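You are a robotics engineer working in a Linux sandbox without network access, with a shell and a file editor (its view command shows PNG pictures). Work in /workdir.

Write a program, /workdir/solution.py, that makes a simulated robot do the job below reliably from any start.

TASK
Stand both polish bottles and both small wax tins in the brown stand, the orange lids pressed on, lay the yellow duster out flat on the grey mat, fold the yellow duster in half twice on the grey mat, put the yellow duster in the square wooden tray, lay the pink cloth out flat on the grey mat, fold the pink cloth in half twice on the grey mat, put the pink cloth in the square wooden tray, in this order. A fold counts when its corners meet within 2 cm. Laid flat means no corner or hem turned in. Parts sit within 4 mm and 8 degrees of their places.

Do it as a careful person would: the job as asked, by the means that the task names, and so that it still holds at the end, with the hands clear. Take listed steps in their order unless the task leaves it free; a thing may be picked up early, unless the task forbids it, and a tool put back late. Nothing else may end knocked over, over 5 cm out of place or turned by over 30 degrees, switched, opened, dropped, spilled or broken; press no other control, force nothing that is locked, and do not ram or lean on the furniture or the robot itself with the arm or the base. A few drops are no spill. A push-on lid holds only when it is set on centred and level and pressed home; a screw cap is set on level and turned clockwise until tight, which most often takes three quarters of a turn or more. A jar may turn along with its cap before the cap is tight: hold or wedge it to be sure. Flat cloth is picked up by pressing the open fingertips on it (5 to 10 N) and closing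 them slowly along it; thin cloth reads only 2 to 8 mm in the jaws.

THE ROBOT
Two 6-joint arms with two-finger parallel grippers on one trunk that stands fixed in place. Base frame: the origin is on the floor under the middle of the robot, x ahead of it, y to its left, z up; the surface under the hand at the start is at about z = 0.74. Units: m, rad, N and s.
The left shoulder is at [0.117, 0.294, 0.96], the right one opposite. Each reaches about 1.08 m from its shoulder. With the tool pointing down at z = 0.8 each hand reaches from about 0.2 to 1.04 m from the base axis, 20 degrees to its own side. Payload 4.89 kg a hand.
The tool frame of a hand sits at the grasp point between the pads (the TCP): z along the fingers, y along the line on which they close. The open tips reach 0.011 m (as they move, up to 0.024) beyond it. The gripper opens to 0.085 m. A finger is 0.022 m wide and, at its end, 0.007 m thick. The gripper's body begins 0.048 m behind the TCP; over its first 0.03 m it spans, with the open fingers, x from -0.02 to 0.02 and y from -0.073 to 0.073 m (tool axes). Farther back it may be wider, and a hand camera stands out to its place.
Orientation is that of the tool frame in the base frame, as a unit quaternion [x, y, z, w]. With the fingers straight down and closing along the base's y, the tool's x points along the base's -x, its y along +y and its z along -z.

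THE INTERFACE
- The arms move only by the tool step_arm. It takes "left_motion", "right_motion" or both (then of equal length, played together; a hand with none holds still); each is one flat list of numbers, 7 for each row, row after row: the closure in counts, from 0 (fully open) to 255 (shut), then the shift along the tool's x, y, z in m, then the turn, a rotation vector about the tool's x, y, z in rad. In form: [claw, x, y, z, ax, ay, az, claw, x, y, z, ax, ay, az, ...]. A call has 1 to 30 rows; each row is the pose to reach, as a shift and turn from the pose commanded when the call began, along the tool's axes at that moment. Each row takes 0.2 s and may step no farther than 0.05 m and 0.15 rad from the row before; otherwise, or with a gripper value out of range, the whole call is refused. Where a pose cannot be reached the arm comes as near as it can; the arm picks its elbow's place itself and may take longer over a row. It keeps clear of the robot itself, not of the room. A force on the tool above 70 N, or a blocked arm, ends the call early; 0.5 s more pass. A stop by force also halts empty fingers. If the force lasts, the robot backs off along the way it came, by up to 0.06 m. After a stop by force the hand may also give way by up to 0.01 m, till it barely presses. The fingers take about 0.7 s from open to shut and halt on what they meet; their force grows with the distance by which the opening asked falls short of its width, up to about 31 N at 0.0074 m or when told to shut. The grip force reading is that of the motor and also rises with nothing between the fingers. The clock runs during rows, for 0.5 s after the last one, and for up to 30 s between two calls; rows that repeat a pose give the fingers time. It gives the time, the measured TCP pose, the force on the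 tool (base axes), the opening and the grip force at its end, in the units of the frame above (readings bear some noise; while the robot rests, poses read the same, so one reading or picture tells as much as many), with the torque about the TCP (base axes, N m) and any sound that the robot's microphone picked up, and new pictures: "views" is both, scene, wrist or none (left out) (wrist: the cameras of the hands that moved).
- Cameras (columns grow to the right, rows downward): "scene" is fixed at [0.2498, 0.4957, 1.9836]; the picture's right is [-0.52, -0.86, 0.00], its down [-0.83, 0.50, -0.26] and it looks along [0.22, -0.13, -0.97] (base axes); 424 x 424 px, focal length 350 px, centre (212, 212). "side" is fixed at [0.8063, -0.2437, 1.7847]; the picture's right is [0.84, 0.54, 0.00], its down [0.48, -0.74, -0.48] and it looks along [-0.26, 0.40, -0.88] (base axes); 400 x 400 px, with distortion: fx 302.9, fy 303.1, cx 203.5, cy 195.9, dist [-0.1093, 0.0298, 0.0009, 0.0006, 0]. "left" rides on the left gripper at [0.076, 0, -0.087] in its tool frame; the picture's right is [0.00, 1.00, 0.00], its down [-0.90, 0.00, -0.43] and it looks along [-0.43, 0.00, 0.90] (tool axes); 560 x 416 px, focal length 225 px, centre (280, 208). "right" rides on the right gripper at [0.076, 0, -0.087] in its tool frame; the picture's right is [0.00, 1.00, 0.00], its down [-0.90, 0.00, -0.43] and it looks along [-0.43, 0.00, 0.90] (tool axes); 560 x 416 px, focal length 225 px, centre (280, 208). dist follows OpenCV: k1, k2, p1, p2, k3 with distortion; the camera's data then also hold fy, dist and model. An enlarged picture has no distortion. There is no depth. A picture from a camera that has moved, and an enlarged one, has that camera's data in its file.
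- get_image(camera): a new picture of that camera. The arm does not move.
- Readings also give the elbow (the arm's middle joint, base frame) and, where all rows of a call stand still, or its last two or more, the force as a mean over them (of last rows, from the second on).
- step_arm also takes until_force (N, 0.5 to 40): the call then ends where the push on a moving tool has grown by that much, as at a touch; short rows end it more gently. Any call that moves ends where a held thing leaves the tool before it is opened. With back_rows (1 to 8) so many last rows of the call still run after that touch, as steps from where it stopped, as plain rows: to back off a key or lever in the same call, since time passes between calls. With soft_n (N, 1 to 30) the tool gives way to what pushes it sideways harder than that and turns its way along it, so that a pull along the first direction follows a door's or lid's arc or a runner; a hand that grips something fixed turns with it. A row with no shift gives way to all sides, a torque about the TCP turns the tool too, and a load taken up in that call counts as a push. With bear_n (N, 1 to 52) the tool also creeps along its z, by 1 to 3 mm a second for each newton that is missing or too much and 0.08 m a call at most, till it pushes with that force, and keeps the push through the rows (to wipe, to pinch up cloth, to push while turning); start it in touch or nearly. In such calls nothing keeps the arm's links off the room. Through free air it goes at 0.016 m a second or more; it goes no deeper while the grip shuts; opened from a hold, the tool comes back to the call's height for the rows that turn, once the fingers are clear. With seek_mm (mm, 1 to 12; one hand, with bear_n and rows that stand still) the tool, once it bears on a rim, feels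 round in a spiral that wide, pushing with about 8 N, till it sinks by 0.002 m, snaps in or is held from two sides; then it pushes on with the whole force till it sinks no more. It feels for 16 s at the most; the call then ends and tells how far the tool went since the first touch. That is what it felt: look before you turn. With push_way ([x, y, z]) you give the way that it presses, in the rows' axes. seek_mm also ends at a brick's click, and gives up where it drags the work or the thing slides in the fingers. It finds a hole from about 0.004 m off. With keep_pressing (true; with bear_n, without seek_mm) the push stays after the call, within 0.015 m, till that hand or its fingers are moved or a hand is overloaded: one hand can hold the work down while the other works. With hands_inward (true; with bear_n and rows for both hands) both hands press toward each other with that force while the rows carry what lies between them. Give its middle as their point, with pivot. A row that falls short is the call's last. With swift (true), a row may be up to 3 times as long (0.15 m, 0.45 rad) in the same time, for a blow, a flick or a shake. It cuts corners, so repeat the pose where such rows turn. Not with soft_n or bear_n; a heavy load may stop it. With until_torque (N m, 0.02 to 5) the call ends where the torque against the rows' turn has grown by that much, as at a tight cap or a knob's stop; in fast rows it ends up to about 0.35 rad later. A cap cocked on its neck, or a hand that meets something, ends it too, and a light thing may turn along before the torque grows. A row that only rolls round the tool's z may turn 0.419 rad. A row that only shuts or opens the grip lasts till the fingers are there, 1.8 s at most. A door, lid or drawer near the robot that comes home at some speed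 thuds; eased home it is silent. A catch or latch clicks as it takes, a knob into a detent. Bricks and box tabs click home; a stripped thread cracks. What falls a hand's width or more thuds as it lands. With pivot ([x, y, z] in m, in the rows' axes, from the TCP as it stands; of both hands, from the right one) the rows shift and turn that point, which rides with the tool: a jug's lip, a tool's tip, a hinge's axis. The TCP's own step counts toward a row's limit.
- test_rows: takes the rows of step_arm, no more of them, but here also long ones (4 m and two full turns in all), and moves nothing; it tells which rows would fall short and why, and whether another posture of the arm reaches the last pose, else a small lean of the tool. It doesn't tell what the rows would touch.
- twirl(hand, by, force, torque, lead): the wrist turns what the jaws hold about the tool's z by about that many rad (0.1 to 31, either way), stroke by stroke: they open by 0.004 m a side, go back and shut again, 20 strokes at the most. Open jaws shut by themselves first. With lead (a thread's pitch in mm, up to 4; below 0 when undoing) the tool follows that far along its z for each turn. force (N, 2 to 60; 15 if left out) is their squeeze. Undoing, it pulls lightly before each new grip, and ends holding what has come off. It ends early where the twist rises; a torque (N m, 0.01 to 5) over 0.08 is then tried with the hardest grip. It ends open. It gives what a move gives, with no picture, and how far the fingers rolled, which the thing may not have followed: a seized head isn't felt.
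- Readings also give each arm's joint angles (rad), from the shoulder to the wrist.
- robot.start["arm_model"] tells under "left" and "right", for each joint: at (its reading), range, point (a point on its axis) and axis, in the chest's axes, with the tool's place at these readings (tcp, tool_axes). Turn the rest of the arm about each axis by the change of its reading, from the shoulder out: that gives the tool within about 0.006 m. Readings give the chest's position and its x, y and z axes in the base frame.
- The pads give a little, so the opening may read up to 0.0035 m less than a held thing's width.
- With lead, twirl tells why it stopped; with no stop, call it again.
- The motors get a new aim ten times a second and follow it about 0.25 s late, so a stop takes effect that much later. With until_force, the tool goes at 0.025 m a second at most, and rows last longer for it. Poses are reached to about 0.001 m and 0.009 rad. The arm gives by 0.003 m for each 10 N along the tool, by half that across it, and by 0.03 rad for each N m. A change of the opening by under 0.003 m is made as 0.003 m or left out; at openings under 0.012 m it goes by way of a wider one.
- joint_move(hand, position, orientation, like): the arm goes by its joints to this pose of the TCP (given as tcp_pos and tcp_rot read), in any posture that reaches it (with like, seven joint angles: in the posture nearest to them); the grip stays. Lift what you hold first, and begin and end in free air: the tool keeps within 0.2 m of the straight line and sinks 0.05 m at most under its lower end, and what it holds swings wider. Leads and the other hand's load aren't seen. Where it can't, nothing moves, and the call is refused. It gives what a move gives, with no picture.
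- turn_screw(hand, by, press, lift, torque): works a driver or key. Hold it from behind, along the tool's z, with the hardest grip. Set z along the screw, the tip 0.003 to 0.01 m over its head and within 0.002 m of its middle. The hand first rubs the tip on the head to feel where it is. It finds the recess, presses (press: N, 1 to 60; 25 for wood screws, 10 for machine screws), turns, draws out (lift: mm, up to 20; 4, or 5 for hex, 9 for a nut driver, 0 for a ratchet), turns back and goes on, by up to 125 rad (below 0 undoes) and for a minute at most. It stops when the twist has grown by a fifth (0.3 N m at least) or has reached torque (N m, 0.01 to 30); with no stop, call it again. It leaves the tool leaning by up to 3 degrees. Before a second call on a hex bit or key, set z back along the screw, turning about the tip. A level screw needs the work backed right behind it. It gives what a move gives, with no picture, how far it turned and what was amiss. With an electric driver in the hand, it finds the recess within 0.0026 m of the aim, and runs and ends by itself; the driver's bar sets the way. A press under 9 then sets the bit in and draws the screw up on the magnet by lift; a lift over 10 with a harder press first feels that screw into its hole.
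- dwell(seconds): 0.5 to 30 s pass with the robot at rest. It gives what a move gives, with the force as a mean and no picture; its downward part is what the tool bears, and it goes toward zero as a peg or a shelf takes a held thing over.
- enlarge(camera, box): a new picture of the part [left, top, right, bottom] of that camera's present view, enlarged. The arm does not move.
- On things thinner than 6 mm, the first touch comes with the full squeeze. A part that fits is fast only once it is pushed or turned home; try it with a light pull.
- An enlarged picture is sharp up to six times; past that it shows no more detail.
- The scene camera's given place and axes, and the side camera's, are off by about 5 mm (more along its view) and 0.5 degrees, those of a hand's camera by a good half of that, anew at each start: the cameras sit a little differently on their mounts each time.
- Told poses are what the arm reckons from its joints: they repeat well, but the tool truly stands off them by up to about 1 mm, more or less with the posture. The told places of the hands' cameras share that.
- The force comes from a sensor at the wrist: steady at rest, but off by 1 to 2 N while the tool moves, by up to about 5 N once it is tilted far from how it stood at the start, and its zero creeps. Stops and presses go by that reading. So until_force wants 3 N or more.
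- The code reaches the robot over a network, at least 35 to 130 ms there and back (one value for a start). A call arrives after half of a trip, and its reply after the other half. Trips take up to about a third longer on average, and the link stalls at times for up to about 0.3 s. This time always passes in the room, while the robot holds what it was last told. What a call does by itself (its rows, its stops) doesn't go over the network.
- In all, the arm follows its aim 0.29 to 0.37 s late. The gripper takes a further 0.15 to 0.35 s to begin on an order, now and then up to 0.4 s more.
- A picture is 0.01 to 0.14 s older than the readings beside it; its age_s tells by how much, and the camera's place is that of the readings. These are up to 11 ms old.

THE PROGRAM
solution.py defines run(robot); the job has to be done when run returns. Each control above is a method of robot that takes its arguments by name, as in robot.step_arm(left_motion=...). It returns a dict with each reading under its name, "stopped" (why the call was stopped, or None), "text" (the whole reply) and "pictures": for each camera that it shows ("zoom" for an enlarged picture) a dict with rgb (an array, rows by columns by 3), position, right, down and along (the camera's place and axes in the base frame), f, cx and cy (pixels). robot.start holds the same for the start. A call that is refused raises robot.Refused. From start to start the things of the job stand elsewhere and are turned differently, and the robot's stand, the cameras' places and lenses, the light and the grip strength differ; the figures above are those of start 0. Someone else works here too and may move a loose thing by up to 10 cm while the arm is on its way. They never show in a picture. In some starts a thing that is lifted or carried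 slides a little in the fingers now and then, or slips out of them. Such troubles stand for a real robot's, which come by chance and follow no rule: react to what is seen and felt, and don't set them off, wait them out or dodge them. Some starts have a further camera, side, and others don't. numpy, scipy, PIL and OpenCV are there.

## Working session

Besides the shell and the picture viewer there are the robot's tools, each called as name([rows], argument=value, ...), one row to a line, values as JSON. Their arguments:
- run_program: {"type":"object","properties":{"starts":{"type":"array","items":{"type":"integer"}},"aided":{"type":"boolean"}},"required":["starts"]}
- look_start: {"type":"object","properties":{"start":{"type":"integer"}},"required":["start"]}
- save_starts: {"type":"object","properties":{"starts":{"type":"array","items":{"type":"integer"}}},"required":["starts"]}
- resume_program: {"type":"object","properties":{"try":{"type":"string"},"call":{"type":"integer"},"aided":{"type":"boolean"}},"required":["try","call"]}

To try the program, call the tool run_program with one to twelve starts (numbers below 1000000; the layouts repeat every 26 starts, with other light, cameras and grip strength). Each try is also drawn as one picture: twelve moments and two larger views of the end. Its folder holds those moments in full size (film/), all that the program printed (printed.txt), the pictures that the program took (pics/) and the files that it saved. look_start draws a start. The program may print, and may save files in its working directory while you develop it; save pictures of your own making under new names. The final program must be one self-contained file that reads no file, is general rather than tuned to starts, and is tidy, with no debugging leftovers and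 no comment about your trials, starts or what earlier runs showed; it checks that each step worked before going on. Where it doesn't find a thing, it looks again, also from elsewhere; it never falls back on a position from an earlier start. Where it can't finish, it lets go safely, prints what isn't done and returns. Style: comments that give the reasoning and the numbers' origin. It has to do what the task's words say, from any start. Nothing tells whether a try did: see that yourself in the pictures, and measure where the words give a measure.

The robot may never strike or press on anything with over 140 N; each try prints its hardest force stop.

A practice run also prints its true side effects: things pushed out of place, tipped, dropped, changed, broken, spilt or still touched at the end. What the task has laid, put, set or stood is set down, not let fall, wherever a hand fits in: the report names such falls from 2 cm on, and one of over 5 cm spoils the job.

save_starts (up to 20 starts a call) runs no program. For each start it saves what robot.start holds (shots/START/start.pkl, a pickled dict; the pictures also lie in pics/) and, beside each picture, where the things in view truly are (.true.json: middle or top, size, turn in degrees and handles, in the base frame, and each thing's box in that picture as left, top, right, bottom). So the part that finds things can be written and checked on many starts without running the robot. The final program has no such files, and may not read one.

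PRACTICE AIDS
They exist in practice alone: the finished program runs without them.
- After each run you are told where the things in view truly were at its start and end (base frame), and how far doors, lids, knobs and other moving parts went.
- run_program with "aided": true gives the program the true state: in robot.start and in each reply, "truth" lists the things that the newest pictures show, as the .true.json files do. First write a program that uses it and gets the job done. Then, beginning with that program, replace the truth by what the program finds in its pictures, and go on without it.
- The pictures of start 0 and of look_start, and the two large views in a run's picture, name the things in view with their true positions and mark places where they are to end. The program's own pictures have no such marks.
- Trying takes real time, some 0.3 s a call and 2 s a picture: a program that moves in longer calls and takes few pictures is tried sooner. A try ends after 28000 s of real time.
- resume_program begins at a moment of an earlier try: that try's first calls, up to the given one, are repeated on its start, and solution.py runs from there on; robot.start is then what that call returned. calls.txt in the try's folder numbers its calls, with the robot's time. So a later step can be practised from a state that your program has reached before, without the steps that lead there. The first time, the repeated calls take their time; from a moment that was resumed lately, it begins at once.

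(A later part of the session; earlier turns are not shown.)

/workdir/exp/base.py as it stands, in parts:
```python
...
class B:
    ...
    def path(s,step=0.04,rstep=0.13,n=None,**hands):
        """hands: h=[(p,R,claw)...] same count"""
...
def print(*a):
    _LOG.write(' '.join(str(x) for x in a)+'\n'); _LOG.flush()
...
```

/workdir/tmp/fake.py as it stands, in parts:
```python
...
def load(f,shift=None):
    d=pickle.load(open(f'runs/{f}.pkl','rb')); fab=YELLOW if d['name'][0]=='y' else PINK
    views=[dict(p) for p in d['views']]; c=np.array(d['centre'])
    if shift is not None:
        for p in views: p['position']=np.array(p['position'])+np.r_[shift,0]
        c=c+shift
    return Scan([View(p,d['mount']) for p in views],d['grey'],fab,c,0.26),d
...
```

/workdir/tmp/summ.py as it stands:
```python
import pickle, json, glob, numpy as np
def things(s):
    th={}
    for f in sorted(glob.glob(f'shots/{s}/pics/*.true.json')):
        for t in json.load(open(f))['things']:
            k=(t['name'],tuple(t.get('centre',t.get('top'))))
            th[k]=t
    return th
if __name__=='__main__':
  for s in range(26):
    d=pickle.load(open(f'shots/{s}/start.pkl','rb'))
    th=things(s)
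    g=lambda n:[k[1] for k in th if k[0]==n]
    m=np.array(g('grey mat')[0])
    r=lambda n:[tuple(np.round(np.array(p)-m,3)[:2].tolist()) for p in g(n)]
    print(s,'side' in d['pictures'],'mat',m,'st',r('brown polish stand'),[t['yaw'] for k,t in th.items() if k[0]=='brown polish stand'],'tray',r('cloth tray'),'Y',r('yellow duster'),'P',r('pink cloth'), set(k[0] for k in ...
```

```bash
cd /workdir; ls runs/024_start32/film; grep -n "leant on" runs/024_start3[24]/log.txt | cut -c1-140; grep -E "^(PAIR|ONE)" runs/024_start32/log.txt | head -40; python3 -c "
import pickle
for s in (32,34):
    print(pickle.load(open('runs/024_start%d/rig.pkl'%s,'rb'))[2])"
```

```text
00_0s.png
01_47s.png
02_98s.png
03_159s.png
04_257s.png
05_424s.png
06_590s.png
07_780s.png
08_972s.png
09_1203s.png
10_1480s.png
11_1732s.png
runs/024_start32/log.txt:134:  !! 392.3 ['the right forearm leant on something, up to 27 N', 'stops so far: 1', 'stopped in row 20 (right ha
runs/024_start32/log.txt:136:  !! 393.8 ['the right forearm leant on something, up to 7 N', 'stops so far: 1']
runs/024_start32/log.txt:137:  !! 395.1 ['the right forearm leant on something, up to 6 N', 'stops so far: 1']
runs/024_start32/log.txt:138:  !! 396.5 ['the right forearm leant on something, up to 8 N', 'stops so far: 1']
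runs/024_start32/log.txt:139:  !! 397.8 ['the right forearm leant on something, up to 8 N', 'stops so far: 1']
runs/024_start32/log.txt:311:  !! 735.3 ['the right forearm leant on something, up to 29 N', 'stops so far: 1']
runs/024_start32/log.txt:312:  !! 736.7 ['the right forearm leant on something, up to 9 N', 'stops so far: 1']
runs/024_start32/log.txt:337:  !! 783.5 ['the right forearm leant on something, up to 47 N', 'hardest press of base, trunk or arm so far: 46
runs/024_start32/log.txt:363:  !! 836.2 ['the right forearm leant on something, up to 81 N', 'hardest press of base, trunk or arm so far: 80
runs/024_start32/log.txt:390:  !! 885.3 ['the right forearm leant on something, up to 70 N', 'hardest press of base, trunk or arm so far: 80
runs/024_start32/log.txt:391:  !! 887.4 ['the right forearm leant on something, up to 8 N', 'hardest press of base, trunk or arm so far: 80 
runs/024_start32/log.txt:450:  !! 988.0 ['the right forearm leant on something, up to 73 N', 'hardest press of base, trunk or arm so far: 80
runs/024_start32/log.txt:452:  !! 989.3 ['the right forearm leant on something, up to 12 N', 'hardest press of base, trunk or arm so far: 80
runs/024_start32/log.txt:453:  !! 990.5 ['the right forearm leant on something, up to 12 N', 'hardest press of base, trunk or arm so far: 80
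runs/024_start32/log.txt:483:  !! 1052.5 ['the right forearm leant on something, up to 72 N', 'hardest press of base, trunk or arm so far: 8
runs/024_start32/log.txt:485:  !! 1053.8 ['the right forearm leant on something, up to 11 N', 'hardest press of base, trunk or arm so far: 8
runs/024_start32/log.txt:486:  !! 1055.1 ['the right forearm leant on something, up to 9 N', 'hardest press of base, trunk or arm so far: 80
runs/024_start32/log.txt:560:  !! 1202.7 ['the right forearm leant on something, up to 102 N', 'hardest press of base, trunk or arm so far: 
runs/024_start32/log.txt:587:  !! 1254.9 ['the right forearm leant on something, up to 76 N', 'hardest press of base, trunk or arm so far: 9
runs/024_start32/log.txt:589:  !! 1256.2 ['the right forearm leant on something, up to 14 N', 'hardest press of base, trunk or arm so far: 9
runs/024_start32/log.txt:590:  !! 1257.5 ['the right forearm leant on something, up to 14 N', 'hardest press of base, trunk or arm so far: 9
runs/024_start32/log.txt:616:  !! 1318.7 ['the right forearm leant on something, up to 43 N', 'hardest press of base, trunk or arm so far: 9
runs/024_start32/log.txt:617:  !! 1320.9 ['the right forearm leant on something, up to 15 N', 'hardest press of base, trunk or arm so far: 9
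runs/024_start32/log.txt:686:  !! 1442.4 ['the right forearm leant on something, up to 78 N', 'hardest press of base, trunk or arm so far: 9
runs/024_start32/log.txt:849:  !! 1729.5 ['the right forearm leant on something, up to 74 N', 'hardest press of base, trunk or arm so far: 9
runs/024_start34/log.txt:177:  !! 574.0 ['the right forearm leant on something, up to 68 N', 'hardest press of base, trunk or arm so far: 68
runs/024_start34/log.txt:310:  !! 823.5 ['the right forearm leant on something, up to 67 N', 'hardest press of base, trunk or arm so far: 68
runs/024_start34/log.txt:337:  !! 876.4 ['the right forearm leant on something, up to 38 N', 'hardest press of base, trunk or arm so far: 68
runs/024_start34/log.txt:364:  !! 933.7 ['the right forearm leant on something, up to 74 N', 'hardest press of base, trunk or arm so far: 68
runs/024_start34/log.txt:366:  !! 935.1 ['the right forearm leant on something, up to 6 N', 'hardest press of base, trunk or arm so far: 68 
runs/024_start34/log.txt:391:  !! 984.1 ['the right forearm leant on something, up to 70 N', 'hardest press of base, trunk or arm so far: 68
runs/024_start34/log.txt:393:  !! 985.4 ['the right forearm leant on something, up to 11 N', 'hardest press of base, trunk or arm so far: 68
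runs/024_start34/log.txt:394:  !! 986.8 ['the right forearm leant on something, up to 7 N', 'hardest press of base, trunk or arm so far: 68 
runs/024_start34/log.txt:449:  !! 1087.1 ['the right forearm leant on something, up to 75 N', 'hardest press of base, trunk or arm so far: 7
runs/024_start34/log.txt:451:  !! 1088.5 ['the right forearm leant on something, up to 16 N', 'hardest press of base, trunk or arm so far: 7
runs/024_start34/log.txt:452:  !! 1089.8 ['the right forearm leant on something, up to 10 N', 'hardest press of base, trunk or arm so far: 7
runs/024_start34/log.txt:509:  !! 1201.7 ['the right forearm leant on something, up to 11 N', 'hardest press of base, trunk or arm so far: 7
runs/024_start34/log.txt:534:  !! 1249.3 ['the right forearm leant on something, up to 77 N', 'hardest press of base, trunk or arm so far: 7
runs/024_start34/log.txt:563:  !! 1298.2 ['the right forearm leant on something, up to 24 N', 'hardest press of base, trunk or arm so far: 7
ONE ['left'] [0. 1.]
ONE ['left'] [0. 1.]
PAIR 0.13 False 0.12 [1. 0.] flip
PAIR 0.72 True 0.25 [1. 0.] plain
PAIR 0.4 False 0.24 [1. 0.] flip
PAIR 0.23 False 0.19 [1. 0.] plain
PAIR 0.37 False 0.21 [1. 0.] flip
PAIR 0.26 False 0.22 [1. 0.] flip
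ONE ['left'] [0. 1.]
PAIR 0.15 False 0.16 [1. 0.] flip
PAIR 0.12 False 0.17 [1. 0.] flip
PAIR 0.3 False 0.25 [1. 0.] flip
PAIR 0.28 False 0.22 [1. 0.] plain
PAIR 0.23 False 0.18 [1. 0.] flip
PAIR 0.28 False 0.19 [1. 0.] flip
PAIR 0.25 False 0.23 [1. 0.] plain
PAIR 0.25 False 0.19 [1. 0.] plain
ONE ['left'] [0. 1.]
PAIR 0.11 False 0.21 [1. 0.] plain
ONE ['left'] [0. 1.]
PAIR 0.04 False 0.14 [-1.  0.] flip
ONE ['left'] [0. 1.]
PAIR 0.07 False 0.26 [1. 0.] flip
ONE ['left'] [0. 1.]
PAIR 0.15 False 0.14 [1. 0.] flip
[0.708 0.402]
[0.656 0.454]
```

View /workdir/runs/024_start32/film.png

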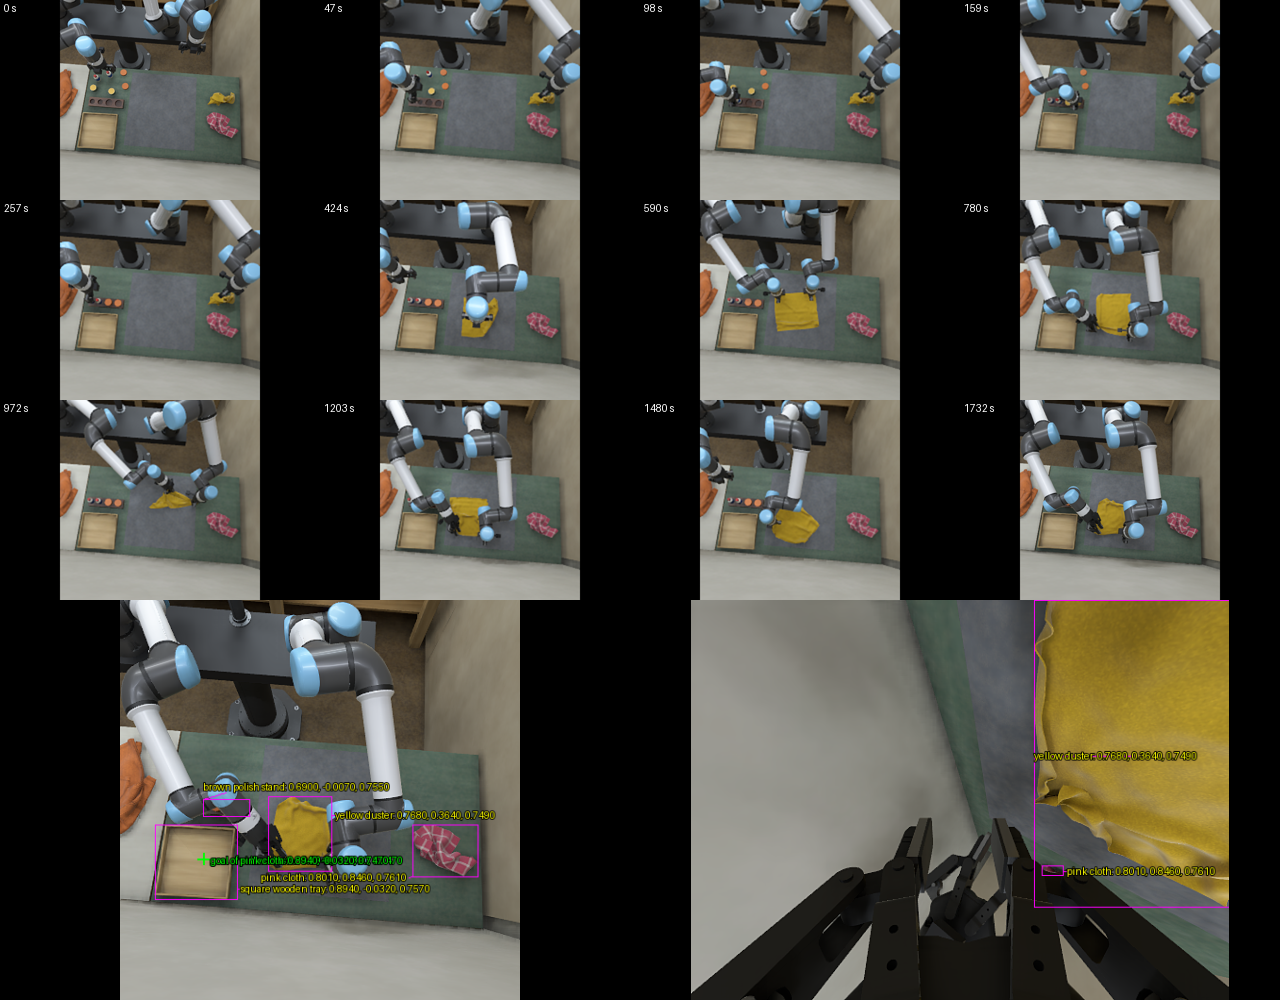

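```bash
cd /workdir; ls runs/024_start32/pics | tail -5; cat runs/024_start32/printed.txt | tail -5; python3 - <<'E'
import sys,pickle,json,glob
sys.path.insert(0,'tmp')
import numpy as np
import sol as S
import fake
print([x for x in dir(fake) if not x.startswith('_')])
d=pickle.load(open('shots/0/start.pkl','rb'))
print(d['arm_model']['right'])
E
sed -n 1,60p tmp/fake.py
```

```text
897_zoom.png
899_zoom.json
899_zoom.png
901_zoom.json
901_zoom.png
Not done: the yellow duster is not laid flat
['BENCH', 'BLADE', 'BOTTLE', 'CAMERA_AT', 'CAMERA_AXES', 'CLEAR_SIGHT', 'Cloth', 'Corner', 'DOWN', 'EMPTY', 'FLAT', 'FOREARM', 'Fabric', 'FakeRobot', 'Grid', 'Grip', 'HANDS', 'HEAP', 'HOLES', 'HOLE_PLAY', 'Hands', 'Hem', 'INSET', 'INSET_GRIP', 'JAW', 'JOBS', 'Kind', 'LAYER', 'LEFT', 'LID', 'LONG', 'MAT_HALF', 'MAT_Z', 'PACKET', 'PINK', 'Parts', 'Plan', 'Posture', 'RELEASE_Z', 'RIGHT', 'ROLL_LIMIT', 'Rig', 'Rotation', 'SEAT', 'SHORT', 'SHOULDER', 'SIDE', 'SPAN', 'STAGES', 'STAND_HALF', 'STAND_Z', 'STEP', 'STRIP', 'Scan', 'Spoiled', 'TABLE_Z', 'TIN', 'TIPS', 'TOOL', 'TOOL_BALLS', 'TRAVEL_Z', 'TRAY_FLOOR', 'TRAY_HALF', 'TRAY_RIM', 'TUCK', 'Tray', 'Trouble', 'UPPER_ARM', 'V', 'View', 'WALLS', 'WRIST', 'YELLOW', 'across', 'at_height', 'backed', 'bearing', 'blend', 'cached_property', 'cleanness', 'crossing', 'cv2', 'dataclass', 'dist', 'doubt', 'edge_grip', 'find_box', 'find_discs', 'find_mat', 'find_stand', 'fit_mount', 'fit_rim', 'frames', 'glob', 'heading', 'itertools', 'largest_patch', 'lay_curve', 'least_squares', 'load', 'matof', 'note', 'np', 'peak_shift', 'pickle', 'pose', 'raised', 'rank_pairs', 're', 'rig_for', 'run', 'shifted', 'sol', 'sole', 'suppress', 'sweep_heights', 'synth', 'sys', 'thin_out', 'things', 'time', 'tip_reach', 'unit', 'way', 'within_reach', 'wrap']
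{'at': [0.6812, 0.35901, 0.0, 1.42593, 1.7846, 1.5701, 0.68103], 'range': [[-2.96706, 2.96706], [-1.65806, 1.95477], [0.0, 0.0], [0.03491, 2.86234], [-1.15192, 4.76475], [-2.96706, 2.96706], [-3.05433, 3.05433]], 'point': [[0.06, -0.42, 0.0], [-0.0269, -0.3128, 0.0], [-0.0269, -0.3128, 0.0], [0.1716, -0.3205, 0.3979], [0.4691, -0.0793, 0.3146], [0.3892, 0.0194, 0.3146], [0.4668, 0.0824, 0.2146]], 'axis': [[0.0, 0.0, 1.0], [-0.6298, 0.7768, 0.0], [0.0, 0.0, 0.0], [-0.6298, 0.7768, 0.0], [0.6298, -0.7768, 0.0], [-0.7768, -0.6298, 0.0003], [-0.0006, 0.0003, -1.0]], 'slides': [False, False, False, False, False, False, False], 'tcp': [0.4667, 0.0824, 0.0725], 'tool_axes': [[-1.0, -0.0002, 0.0006], [-0.0002, 1.0, 0.0003], [-0.0006, 0.0003, -1.0]]}
import sys,pickle,time,glob; sys.path.insert(0,'tmp')
from sol import *
import sol
from summ import things
class FakeRobot:
    class Refused(Exception): pass
    def __init__(s):
        s.p={LEFT:np.array([0.45,0.5,1.05]),RIGHT:np.array([0.5,-0.3,1.05])}
        s.R={h:DOWN.copy() for h in HANDS}; s.yaw={h:0.0 for h in HANDS}; s.g={h:JAW for h in HANDS}; s.t=0; s.calls=0; s.trace=[]
        s.start=s.read(None)
    def read(s,stopped):
        d=dict(time=round(s.t,1),text='',stopped=stopped)
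        for h in HANDS:
            d[h+'_tcp_pos']=list(s.p[h]); d[h+'_tcp_rot']=list(Rotation.from_matrix(s.R[h]).as_quat())
            d[h+'_wrist_force']=[0,0,0]; d[h+'_finger_gap']=max(s.g[h],0.002); d[h+'_grip_force']=0
            d[h+'_joint angles']=[0]*6+[SIDE[h]*(s.yaw[h]-heading(h,s.p[h]))]
        return d
    def step_arm(s,left_motion=None,right_motion=None,until_force=None,bear_n=None,**o):
        m={h:np.reshape(x,(-1,7)) for h,x in ((LEFT,left_motion),(RIGHT,right_motion)) if x is not None}
        n={len(x) for x in m.values()}; assert len(n)==1 and max(n)<=30
        p0={h:s.p[h].copy() for h in m}; R0={h:s.R[h].copy() for h in m}
        s.calls+=1; s.t+=0.6
        for i in range(max(n)):
            s.t+=0.2
            for h,rows in m.items():
                p=p0[h]+R0[h]@rows[i,1:4]; R=R0[h]@Rotation.from_rotvec(rows[i,4:]).as_matrix()
                if dist(p,s.p[h])>0.05 or Rotation.from_matrix(R@s.R[h].T).magnitude()>0.15: raise s.Refused('step too long %s %s'%(dist(p,s.p[h]),Rotation.from_matrix(R@s.R[h].T).magnitude()))
                s.yaw[h]+=wrap(bearing(-R[:2,0])-s.yaw[h]); s.p[h]=p; s.R[h]=R; s.g[h]=JAW*(1-rows[i,0]/255)
                s.trace.append((h,p.copy(),s.yaw[h],s.g[h]))
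            if until_force and any((s.p[h]+s.R[h][:,2]*tip_reach(s.g[h]))[2]<MAT_Z+0.002 for h in m): return s.read('the force has changed by as much as was asked')
        return s.read(None)
def load(f,shift=None):
    d=pickle.load(open(f'runs/{f}.pkl','rb')); fab=YELLOW if d['name'][0]=='y' else PINK
    views=[dict(p) for p in d['views']]; c=np.array(d['centre'])
    if shift is not None:
        for p in views: p['position']=np.array(p['position'])+np.r_[shift,0]
        c=c+shift
    return Scan([View(p,d['mount']) for p in views],d['grey'],fab,c,0.26),d
def matof(s): return np.array([k[1] for k in things(s) if k[0]=='grey mat'][0][:2])
def rig_for(mat):
    rig=Rig(FakeRobot()); rig.mat=mat; rig.corner=mat+WALLS
    st=mat+[-0.015,-0.411]
    rig.keep_clear_of('stand', st, way(np.pi / 2), STAND_HALF, SEAT[LID] + LID.height)
    rig.keep_clear_of('bottles', st + [0, -0.07], way(np.pi / 2), (0.05, 0.02), SEAT[BOTTLE] + BOTTLE.height)
    rig.keep_clear_of('tray', mat+[0.18,-0.415], way(np.pi/2), TRAY_HALF, TRAY_RIM)
    rig.robot.p={h:rig.park(h)[:3] for h in HANDS}; rig.robot.R={h:frames(rig.park(h))[0] for h in HANDS}; rig.robot.yaw={h:rig.park(h)[3] for h in HANDS}
    rig.state=rig.robot.read(None)
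    return rig
sol.note=lambda *a: print(*a) if not str(a[0]).startswith(('  bear','  shut','  lifted','  laid','  ironed','  stretch','  !!','  plans')) else None
Cloth.show=lambda *a: None
def synth(centre,a,b,yaw=0.0):
    sc=Scan.__new__(Scan); sc.grid=g=Grid(centre,0.26,0.001)
    d=g.points()-centre
    sc.mask,contour=largest_patch((np.abs(d@way(yaw))<a/2)&(np.abs(d@across(way(yaw)))<b/2))
    sc.height=np.where(sc.mask,0.0015,0).astype(np.float32); sc.trust=np.ones(sc.mask.shape); sc.area=a*b; sc.middle=np.array(centre)
    sc.trace(contour); sc.corners=sc.find_corners(); return sc
```

View /workdir/runs/024_start32/film/11_1732s.png

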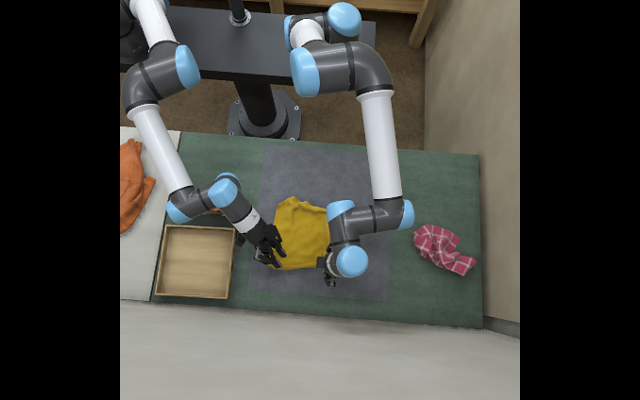

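```bash
cd /workdir; grep -h "parts done\|^end" runs/024_*/log.txt; grep -v '!!' runs/024_start29/log.txt | sed -n '/CLOTH/,$p' | cut -c1-150 | head -60; awk 'NR>=225 && NR<=290 {printf "%s:%s:%s ", $1,$2,$4}' runs/024_start29/calls.txt
```

```text
parts done 263.7 382.820419549942
end 1658.1 4084.094645500183
parts done 251.7 372.2749836444855
end 1673.0 4062.536364555359
parts done 283.8 404.22659277915955
end 1829.4 4022.5804767608643
parts done 278.2 388.1945548057556
end 1748.4 4135.519192695618
parts done 252.0 365.26449632644653
end 396.6 751.4099550247192
parts done 256.6 362.8888728618622
end 1732.1 4043.657046318054
parts done 252.0 366.89349699020386
end 1676.7 4018.434271812439
parts done 254.1 376.0725734233856
end 1720.5 4054.9713950157166
parts done 288.7 429.9043905735016
end 1719.3 4061.093923807144
parts done 256.4 370.8402292728424
end 1728.2 4093.465002298355
parts done 309.0 447.6922926902771
end 1782.0 4011.6646037101746
parts done 266.7 383.95233607292175
end 1686.1 4056.745228767395
CLOTH yellow duster
scan y 1 297.8 427 area 0.0161 open 0.19 e1 153 e2 226 [0.0, 0.0, 0.0, 0.0, 0.0, 0.0, 0.0, 0.0] [[0.449, 0.692, 0.742], [0.496, 0.772, 0.741], [0.451,
  plans 2 0.15
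ONE ['left'] [0. 1.]
  bear 307.6 [(0.7438, 4.37)]
  shut 314.6 [(0.7437, 5.68, 0.0)]
  lifted 317.2 [(0.0, 13.9)]
TROUBLE a pinch caught nothing
scan y 2 331.3 508 area 0.0167 open 0.19 e1 154 e2 231 [0.0, 0.0, 0.0, 0.0, 0.0, 0.0, 0.0] [[0.428, 0.688, 0.747], [0.484, 0.767, 0.741], [0.454, 0.91
  plans 4 0.15
ONE ['left'] [0. 1.]
  bear 340.6 [(0.7429, 4.14)]
  shut 347.4 [(0.7451, 6.34, 0.0024)]
  lifted 348.9 [(0.002, 11.2)]
  laid 360.9 [0.002]
scan y 3 377.0 640 area 0.0354 open 0.42 e1 172 e2 380 [0.0, 0.0, 0.0, 0.0, 0.0, 0.01, 0.0] [[0.557, 0.596, 0.743], [0.516, 0.429, 0.743], [0.628, 0.2
  plans 48 1.07
PAIR 0.11 False 0.17 [-1.  0.] plain
  bear 389.0 [(0.743, 3.94), (0.742, 4.94)]
  shut 396.2 [(0.7443, 6.03, 0.002), (0.7437, 6.21, 0.0027)]
  lifted 397.8 [(0.002, 38.2), (0.0027, 13.9)]
  stretch 404.8 0.18864684361801762 0.06084267167167204 [(array([ 0. , -2.2,  0.1]), 0.002), (array([-0.1,  1.2,  0.6]), 0.0024)]
  laid 410.2 [0.002, 0.0024]
scan y 4 430.1 791 area 0.0758 open 0.83 e1 243 e2 326 [1.0, 0.57, 0.03, 0.0, 0.0] [[0.576, 0.487, 0.745], [0.408, 0.392, 0.751], [0.401, 0.212, 0.743
  plans 72 0.33
PAIR 0.67 True 0.27 [1. 0.] plain
  bear 441.0 [(0.7422, 3.89), (0.7424, 4.25)]
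  shut 448.1 [(0.7435, 6.03, 0.0024), (0.7445, 6.12, 0.0024)]
  lifted 449.7 [(0.0024, 20.5), (0.0024, 13.7)]
  laid 459.2 [0.0024, 0.0024]
scan y 5 479.1 911 area 0.0845 open 0.91 e1 247 e2 383 [0.32, 0.3, 0.01, 0.0] [[0.737, 0.455, 0.743], [0.517, 0.427, 0.746], [0.497, 0.157, 0.743], [0
  flaws [0.7694 4.3304 0.6949 1.345 ] [3.9199 0.9438 3.9087 1.2159] True
  plans 4 0.46
DRAG 0 0.06
scan y 6 506.8 954 area 0.0904 open 0.97 e1 292 e2 427 [0.52, 0.53, 0.0, 1.0] [[0.802, 0.455, 0.743], [0.541, 0.418, 0.743], [0.51, 0.144, 0.743], [0.
  flaws [2.6599 0.2795 0.5794 0.9868] [1.0242 0.379  0.4765 0.9014] True
  plans 3 0.09
SMOOTH 0 ['left']
scan y 7 531.5 1004 area 0.0908 open 0.97 e1 291 e2 427 [0.75, 0.47, 0.0, 0.0, 1.0] [[0.783, 0.476, 0.743], [0.529, 0.437, 0.744], [0.497, 0.159, 0.74
  flaws [0.8507 2.8997 0.1532 0.606 ] [0.8546 0.5124 0.386  0.4476] True
  plans 54 0.36
PAIR 0.77 True 0.26 [0. 1.] flip
  bear 541.1 [(0.7421, 4.27), (0.7424, 4.41)]
  shut 548.3 [(0.7435, 6.03, 0.0027), (0.7439, 6.13, 0.0027)]
  lifted 549.9 [(0.0027, 18.3), (0.0024, 18.0)]
  laid 558.3 [0.0027, 0.0024]
scan y 8 578.4 1130 area 0.0907 open 0.98 e1 293 e2 419 [0.18, 0.67, 0.6, 0.0, 0.02] [[0.682, 0.202, 0.756], [0.422, 0.231, 0.768], [0.407, 0.518, 0.7
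  flaws [0.681  2.561  1.0617 0.4104] [0.56   0.4778 0.4899 0.8261] True
  plans 4 0.03
SMOOTH 1 ['left']
  plans 3 0.01
SMOOTH 2 ['right']
scan y 9 619.9 1206 area 0.0911 open 0.99 e1 294 e2 419 [0.79, 0.62, 0.47, 0.01, 0.07] [[0.661, 0.182, 0.756], [0.401, 0.21, 0.767], [0.383, 0.496, 0.
  flaws [0.6339 2.7735 0.9842 0.4299] [0.5551 0.3683 0.5294 0.7465] True
  plans 4 0.29
DRAG 0 0.06
scan y 10 647.8 1255 area 0.0912 open 0.98 e1 294 e2 420 [0.56, 0.53, 0.38, 0.01, 0.04] [[0.72, 0.181, 0.756], [0.46, 0.21, 0.767], [0.441, 0.495, 0.7
  flaws [0.5482 2.8069 0.9789 0.3956] [0.598  0.4082 0.6134 0.8093] True
  plans 60 0.54
PAIR 0.67 False 0.28 [1. 0.] plain
225:396.2:step_arm 226:397.8:step_arm 227:402.8:step_arm 228:404.8:step_arm 229:410.2:step_arm 230:411.7:step_arm 231:414.8:step_arm 232:416.2:step_arm 233:419.4:step_arm 234:423.8:step_arm 235:423.8:enlarge 236:425.8:step_arm 237:425.9:enlarge 238:427.9:step_arm 239:428.0:enlarge 240:430.1:step_arm 241:430.2:enlarge 242:435.3:step_arm 243:436.5:step_arm 244:439.6:step_arm 245:441.0:step_arm 246:448.1:step_arm 247:449.7:step_arm 248:449.8:enlarge 249:454.6:step_arm 250:459.2:step_arm 251:459.3:enlarge 252:460.8:step_arm 253:463.9:step_arm 254:465.3:step_arm 255:468.7:step_arm 256:472.9:step_arm 257:472.9:enlarge 258:474.9:step_arm 259:475.0:enlarge 260:477.0:step_arm 261:477.1:enlarge 262:479.1:step_arm 263:479.1:enlarge 264:483.5:step_arm 265:484.7:step_arm 266:487.7:step_arm 267:489.1:step_arm 268:491.1:step_arm 269:492.4:step_arm 270:496.4:step_arm 271:500.6:step_arm 272:500.6:enlarge 273:502.6:step_arm 274:502.7:enlarge 275:504.7:step_arm 276:504.8:enlarge 277:506.8:step_arm 278:506.9:enlarge 279:510.6:step_arm 280:511.7:step_arm 281:517.9:step_arm 282:519.0:step_arm 283:520.4:step_arm 284:521.8:step_arm 285:525.1:step_arm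 286:525.4:enlarge 287:527.4:step_arm 288:527.4:enlarge 289:529.4:step_arm 290:529.5:enlarge 
```

```bash
cd /workdir; cat src/40_parts.py
```

```text
# ---------------------------------------------------------------------------------------------
# Bottles, tins and lids. They stand on the right of the bench, so this is the right hand's work.
# ---------------------------------------------------------------------------------------------
@dataclass(frozen=True)
class Kind:
    """A round thing, with its measures as taken from pictures."""
    name: str
    width: float
    height: float
    disc: float     # radius of its top face
    edge: tuple     # weights of log R, G, B that are higher on that face than round it
    hold: float     # the fingertips grip this far above its foot

    def colour(self, red, blue, light):
        """Its top face by log colour ratios; the limits lie midway to the other colours in view."""
        if self is BOTTLE:
            return (red > 0.55) & (blue > -0.3 * red)
        if self is TIN:
            return (red > -0.05) & (red < 0.31) & (blue < -0.3) & (light > -0.2)
        return (red > 0.33) & (blue < -0.3 * red) & (light > -0.5)


BOTTLE = Kind('bottle', 0.034, 0.087, 0.0095, (0, -1, 0), 0.033)
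TIN = Kind('tin', 0.047, 0.036, 0.0232, (0.5, 0.5, 0), 0.022)
LID = Kind('lid', 0.051, 0.0135, 0.0253, (1, 0, 0), 0.003)

STAND_HALF = np.array([0.126, 0.033])
STAND_Z = TABLE_Z + 0.030
HOLES = ((BOTTLE, -0.0996), (BOTTLE, -0.0416), (TIN, 0.022), (TIN, 0.091))    # along the stand
HOLE_PLAY = 0.001       # a hole's radius exceeds its part's by this much
# The height of a part's foot once it is in place, as felt on setting it down.
SEAT = {BOTTLE: TABLE_Z + 0.014, TIN: TABLE_Z + 0.014, LID: TABLE_Z + 0.040}
JOBS = [(kind, hole) for hole, (kind, _) in enumerate(HOLES)] + [(LID, 2), (LID, 3)]


def find_discs(view, grey, kind, z, grid):
    """Middles of round patches of the kind's colour and size on the level z, best first."""
    patch = grid.draw(view, kind.colour(*view.chroma(grey)) * view.free(), z)
    n = int((kind.disc + 0.012) / grid.cell)
    radius = grid.cell * np.hypot(*np.mgrid[-n:n + 1, -n:n + 1])
    inside, ring = radius < kind.disc - 0.002, (radius > kind.disc + 0.004) & (radius < n * grid.cell)
    score = cv2.filter2D(patch, -1, inside / inside.sum() - ring / ring.sum())
    found = []
    while True:
        _, best, _, cell = cv2.minMaxLoc(score)
        if best < 0.6:
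            return found
        found.append(grid.xy(cell))
        cv2.circle(score, cell, n, 0, -1)


def fit_rim(view, centre, z, radius, edge, search=0.004):
    """The middle of a round edge near centre, half of which at least has to show."""
    image = cv2.GaussianBlur(np.log(view.rgb.astype(np.float32) + 10) @ np.float32(edge), (0, 0), 1.0)
    rays = way(np.linspace(0, 2 * np.pi, 72, endpoint=False)).T
    for reach in (search, 0.002):
        radii = radius + np.arange(-reach, reach, 0.0001)
        points = centre + rays[:, None] * radii[:, None]
        pixels = view.pixel(np.dstack([points, np.full(points.shape[:2], z)])).astype(np.float32)
        profile = cv2.remap(image, pixels, None, cv2.INTER_LINEAR, borderMode=cv2.BORDER_REPLICATE)
        fall = cv2.GaussianBlur(-np.gradient(profile, axis=1), (9, 1), 2)
        rim = points[np.arange(len(rays)), fall.argmax(axis=1)]
        fit = least_squares(lambda c: np.linalg.norm(rim - c[:2], axis=1) - c[2], np.r_[centre, radius],
                            loss='cauchy', f_scale=0.0003)
        centre, radius = fit.x[:2], fit.x[2]
    if np.mean(np.abs(fit.fun) < 0.0005) < 0.5:
        raise Trouble('a rim could not be made out')
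    return centre


def find_stand(view, grey, near):
    """The stand's middle and the direction from its small holes to its large ones."""
    grid = Grid(near, 0.27, 0.002)
    red, blue, light = view.chroma(grey)
    brown = grid.draw(view, (red > 0.08) * (blue > -0.45) * (light < 0.1) * view.free(), STAND_Z)
    return find_box(grid, brown, STAND_HALF, 0.01)


class Parts:
    hand = RIGHT

    def __init__(self, rig, tray):
        self.rig, self.tray = rig, tray
        self.grey = rig.grey[self.hand]
        self.area = rig.mat + [-0.16, -0.39]    # the bench's front right quarter
        self.stand, self.along = self.area + [0.14, 0], None
        self.filled = [None] * len(HOLES)       # what shows on top in each hole
        self.snapped = set()                    # holes whose lid was heard to snap on
        self.fast = set()                       # holes whose lid has been pressed and felt to be home
        self.loose = {}
        self.tried = []                         # places where a part was last gone for

    def run(self, rounds=24):
        """Works through the jobs, each time doing the first that the pictures show to be open."""
        for _ in range(rounds):
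            try:
                self.check_stand()
                job = next((job for job in JOBS if not self.done(*job)), None)
                note('job', self.rig.state['time'], job and (job[0].name, job[1]), [k and k.name for k in self.filled])  # dev
                if job is None:
                    return
                kind, hole = job
                if self.filled[hole] is LID:
                    self.press_lid(hole)
                else:
                    self.fetch(kind, hole)
            except Trouble as trouble:
                note('TROUBLE', trouble)  # dev
                self.let_go()
        raise Trouble('the stand is not filled')

    def done(self, kind, hole):
        if kind is LID:
            return self.filled[hole] is LID and hole in self.fast
        return self.filled[hole] is not None

    # ----- seeing

    def hole(self, index):
        return self.stand + HOLES[index][1] * self.along

    def on_stand(self, xy):
        d = xy - self.stand
        return bool(np.all(np.abs([d @ self.along, d @ across(self.along)]) < STAND_HALF + 0.01))

    def check_stand(self):
        """Finds the stand from straight above and sees what stands in each of its holes."""
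        rig, centre = self.rig, self.stand
        for shift in ((0, 0), (0, 0), (-0.1, 0), (0.1, 0), (0, 0.15), (0, 0)):
            centre = self.stand + shift
            rig.travel({self.hand: rig.vantage(self.hand, centre, 0.40, np.pi / 2)}, JAW, hold=2)
            view = rig.look_at(self.hand, centre, 0.17, STAND_Z)
            self.stand, self.along = find_stand(view, self.grey, centre) or (self.stand, None)
            if self.along is not None and dist(self.stand, centre) < 0.025:
                break
        else:
            raise Trouble('the stand was not found')
        for index, (part, _) in enumerate(HOLES):
            self.filled[index] = None
            for kind in (part, LID) if part is TIN else (part,):
                tops = find_discs(view, self.grey, kind, SEAT[kind] + kind.height, Grid(self.hole(index), 0.05, 0.001))
                note('  hole', index, kind.name, [xy - self.hole(index) for xy in tops])  # dev
                if any(dist(xy, self.hole(index)) < 0.007 for xy in tops):
                    self.filled[index] = kind
        self.fast &= {index for index, kind in enumerate(self.filled) if kind is LID}

    def find_loose(self, wanted):
        """Maps the loose parts, from further places till one of the wanted kind shows."""
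        rig = self.rig
        self.loose = {kind: [] for kind in SEAT}
        for shift in ((0, 0), (-0.06, -0.12), (-0.05, 0.15), (0.12, -0.1), (0.15, 0.25), (0.3, 0), (0, 0.4)):
            centre = self.area + shift
            rig.travel({self.hand: rig.vantage(self.hand, centre, 0.42, heading(self.hand, centre))}, hold=2)
            view = rig.look_at(self.hand, centre, 0.26)
            for kind, found in self.loose.items():
                for xy in find_discs(view, self.grey, kind, TABLE_Z + kind.height, Grid(centre, 0.3, 0.002)):
                    new = all(dist(xy, old) > 0.025 for old in found)
                    # The tray's wood has the colour of the wax, and its corners pass for discs.
                    if new and rig.on_bench(xy) and not self.on_stand(xy) and not self.tray.holds(xy, -0.01):
                        found.append(xy)
            note('loose', {k.name: v for k, v in self.loose.items()})  # dev
            if self.loose[wanted]:
                return self.loose[wanted]
        raise Trouble('no %s was found' % wanted.name)

    def over_head(self, centre, z, height, yaw):
        """The pose with the camera straight over centre, where an error in z shifts nothing."""
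        return within_reach(self.hand, pose(centre + CAMERA_AT[0] * way(yaw), z + height + CAMERA_AT[2], yaw))

    def spot(self, kind, near, z):
        """The middle of a part's top by its colour, from where the hand stands."""
        view = self.rig.look_at(self.hand, near, 0.045, z)
        found = find_discs(view, self.grey, kind, z, Grid(near, 0.06, 0.001))
        if not found:
            raise Trouble('the %s is not where it was' % kind.name)
        return view, min(found, key=lambda xy: dist(xy, near))

    def measure(self, kind, near, z):
        """The same by its rim, to a fraction of a millimetre."""
        view, xy = self.spot(kind, near, z)
        return fit_rim(view, xy, z, kind.disc, kind.edge)

    def obstacles(self):
        """(place, radius, top) of all that stands in this part of the bench."""
        things = [(xy, kind.width / 2, TABLE_Z + kind.height) for kind, found in self.loose.items() for xy in found]
        things += [(self.stand + s * self.along, STAND_HALF[1] + 0.005, STAND_Z) for s in np.linspace(-0.1, 0.1, 9)]
        return things + [(self.hole(index), kind.width / 2, SEAT[kind] + kind.height)
                         for index, kind in enumerate(self.filled) if kind]

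    def room(self, kind, xy, yaw, spread):
        """For the hand with this part at each xy and yaw: the level gap between each of its
        members and each obstacle, and the height of the part's foot at which one passes the other."""
        grip = kind.hold + tip_reach(kind.width)
        # Part, fingertips, knuckles, camera: offset ahead, offset aside, radius, underside over the foot.
        members = np.array([(0, 0, kind.width / 2, 0), (-0.08, 0, 0.035, grip + 0.06)]
                           + [(0, s * (kind.width / 2 + spread), 0.011, kind.hold) for s in (-1, 1)]
                           + [(0, s * 0.055, 0.018, grip + 0.015) for s in (-1, 1)])
        things = np.array([(*place, radius, top) for place, radius, top in self.obstacles()])
        ahead = way(np.atleast_1d(yaw))
        places = (np.reshape(xy, (-1, 1, 2)) + members[:, :1] * ahead.T[:, None]
                  + members[:, 1:2] * across(ahead).T[:, None])
        gaps = np.linalg.norm(places[:, :, None] - things[:, :2], axis=-1) - members[:, 2:3] - things[:, 2]
        return gaps, things[:, 3] - members[:, 3:]

    # ----- handling

    def grip_turn(self, kind, xy):
        """The turn of the hand that keeps it clearest of the neighbours."""
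        yaws = heading(self.hand, xy) + np.linspace(-1.8, 1.8, 37)
        gaps, passes = self.room(kind, xy, yaws, 0.012)
        room = np.where(passes > TABLE_Z, gaps, 1)[:, 1:].min(axis=(1, 2))
        return yaws[np.argmax(np.minimum(room, 0.02) - 0.002 * np.abs(yaws - np.pi / 2))]

    def pick(self, kind, xy):
        """Grips the part and returns its place, and that of its foot in the tool's axes."""
        rig, hand = self.rig, self.hand
        top = TABLE_Z + kind.height
        self.loose[kind] = [place for place in self.loose[kind] if dist(place, xy) > 0.02]
        yaw = self.grip_turn(kind, xy)
        rig.travel({hand: self.over_head(xy, top, 0.24 - kind.height * 0.8, yaw)}, floor=0.89, hold=2)
        xy = self.measure(kind, xy, top)
        rig.move({hand: [at_height(pose(xy, 0, yaw), rig.pose(hand)[2]), pose(xy, top + 0.035, yaw)]},
                 kind.width + 0.016, hold=2)
        # One more look just before the fingers go down, since someone may have moved it meanwhile.
        if dist(self.spot(kind, xy, top)[1], xy) > 0.007:
            raise Trouble('the %s has been moved' % kind.name)
        if rig.move({hand: pose(xy, TABLE_Z + kind.hold + tip_reach(kind.width), yaw)}, step=0.005, until_force=6):
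            raise Trouble('the fingers met something on the way down')
        rig.set_gap([hand], kind.width - 0.012, hold=1)
        self.check_grip(kind)
        foot = (np.r_[xy, TABLE_Z] - rig.pose(hand)[:3]) @ rig.axes(hand)
        return xy, foot * [1, 0, 1]     # the jaws have centred it

    def check_grip(self, kind):
        if not -0.005 < self.rig.gap(self.hand) - kind.width < 0.002:
            raise Trouble('the %s is not in the fingers' % kind.name)

    def holding(self, foot, xy, z, yaw):
        """The pose that has the held part's foot at xy and z."""
        q = pose(xy, z, yaw)
        return q - np.r_[frames(q)[0] @ foot, 0, 0, 0]

    def carry(self, kind, foot, goal, yaw):
        """Takes the held part over the goal, round tall things. It keeps 14 mm above the bench, as a
        bottle that drops from much higher falls over, and 22 mm above things, in case it slides."""
        here = self.rig.pose(self.hand)
        best = (np.inf, None)
        for via in Grid((here[:2] + goal) / 2, 0.135, 0.03).points().reshape(-1, 2):
            line = np.vstack([np.linspace(here[:2], via, 25), np.linspace(via, goal, 25)])
            run = np.r_[0, np.cumsum(np.linalg.norm(np.diff(line, axis=0), axis=1))]
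            yaws = np.interp(run, [0, 0.7 * run[-1] + 1e-6], [here[3], yaw])
            gaps, passes = self.room(kind, line, yaws, 0.004)
            needed = np.where(gaps < 0.008, passes + 0.022, TABLE_Z + 0.014).max(axis=(1, 2))
            heights = (needed - 2 * np.abs(run[:, None] - run)).max(axis=1)     # ramps, not steps
            cost = np.sum((heights[1:] - TABLE_Z) * np.diff(run))
            if cost < best[0] and self.rig.on_bench(via):
                best = (cost, np.column_stack([line, heights, yaws]))
        path = [self.holding(foot, p[:2], p[2], p[3]) for p in best[1]]
        self.rig.move({self.hand: thin_out(path, 0.018)}, step=0.025, hold=1)
        self.check_grip(kind)

    def fetch(self, kind, hole):
        rig, hand = self.rig, self.hand
        yaw = bearing(self.along)   # the jaws close across the stand, where nothing is beside them
        rim = SEAT[TIN] + TIN.height if kind is LID else STAND_Z
        rig.travel({hand: self.over_head(self.hole(hole), rim, 0.2, yaw)}, floor=0.88, hold=2)
        if kind is LID:
            goal = self.measure(TIN, self.hole(hole), rim)
        else:
            goal = fit_rim(rig.look_at(hand, self.hole(hole), 0.04, rim), self.hole(hole), rim,
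                           kind.width / 2 + HOLE_PLAY, (-0.33, -0.33, -0.33), 0.006)
        self.tried.append(min(self.find_loose(kind),
                              key=lambda xy: dist(xy, goal) + sum(dist(xy, old) < 0.01 for old in self.tried)))
        origin, foot = self.pick(kind, self.tried[-1])
        self.dbg(kind, foot, 'picked')  # dev
        picked_yaw, snaps = rig.pose(hand)[3], rig.snaps
        self.carry(kind, foot, goal, yaw)
        self.dbg(kind, foot, 'over')  # dev
        if not self.seat(kind, self.holding(foot, goal, SEAT[kind], yaw)):
            # It has shifted in the fingers, or the stand has; set it down and begin afresh.
            self.carry(kind, foot, origin, picked_yaw)
            rig.move({hand: self.holding(foot, origin, TABLE_Z - 0.01, picked_yaw)}, step=0.003, until_force=4)
        self.let_go()
        if rig.snaps > snaps:
            self.snapped.add(hole)

    def seat(self, kind, home):
        """Lowers the held part till it is home, feeling round if it lands on the rim."""
        rig, hand = self.rig, self.hand
        touched = rig.move({hand: raised(home, -0.006)}, step=0.002, until_force=4)
        self.check_grip(kind)
        note('  touch', bool(touched), rig.pose(hand)[2] - home[2])  # dev
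        if touched and kind is LID:
            # A lid goes on with about 10 N; the fingers would slide on it at twice that.
            rig.move({hand: rig.pose(hand)}, hold=8, bear_n=12)
            note('  pressed', rig.pose(hand)[2] - home[2])  # dev
        if touched and rig.pose(hand)[2] > home[2] + 0.005:
            rig.move({hand: rig.pose(hand)}, hold=4, bear_n=12 if kind is LID else 8, seek_mm=5)
            note('  sought', rig.pose(hand)[:3] - home[:3])  # dev
        if touched and rig.pose(hand)[2] < home[2] + 0.005:
            return True
        rig.move({hand: at_height(rig.pose(hand), home[2] + 0.045)}, step=0.02)
        return False

    def press_lid(self, hole):
        """Presses a lid with both fingertips. It is home once it lies low and has snapped, or
        has taken more than the 30 N that a push fit needs at most."""
        rig, hand = self.rig, self.hand
        top, yaw, gap = SEAT[LID] + LID.height, bearing(self.along), 0.025
        rig.travel({hand: self.over_head(self.hole(hole), top, 0.18, yaw)}, gap, floor=0.88, hold=2)
        home = pose(self.measure(LID, self.hole(hole), top), top + tip_reach(gap), yaw)
        rig.move({hand: [at_height(home, rig.pose(hand)[2]), raised(home, 0.02)]})
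        if rig.move({hand: raised(home, -0.006)}, step=0.002, until_force=4):
            snaps = rig.snaps
            for force in (20, 32, 42):
                rig.move({hand: rig.pose(hand)}, hold=10, bear_n=force)
                note('  lid', rig.pose(hand)[2] - home[2], rig.force(hand), rig.snaps)  # dev
                if rig.snaps > snaps or hole in self.snapped:
                    break
            if rig.pose(hand)[2] < home[2] + 0.002:
                self.fast.add(hole)
        rig.withdraw([hand], 0.07)

    def let_go(self):
        """Opens just enough to be clear of what is between the fingers and leaves straight up."""
        rig, hand = self.rig, self.hand
        if rig.pose(hand)[2] < 0.88:
            rig.set_gap([hand], min(JAW, max(rig.gap(hand) + 0.014, rig.opening[hand] + 0.026)))
            rig.withdraw([hand], 0.89 - rig.pose(hand)[2])

    def dbg(self, kind, foot, tag):  # dev
        rig = self.rig  # dev
        rig.look(self.hand, [190, 170, 370, 416])  # dev
        for t in rig.truth or []:  # dev
            if 'centre' in t and 'size' in t and abs(t['size'][2] - kind.height) < 0.002:  # dev
                d = (np.array(t['centre']) - rig.pose(self.hand)[:3]) @ rig.axes(self.hand) - foot + [0, 0, kind.height / 2]  # dev
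                if np.linalg.norm(d) < 0.04: note('  inhand', tag, d * 1000, t['tilt'], rig.gap(self.hand))  # dev
```

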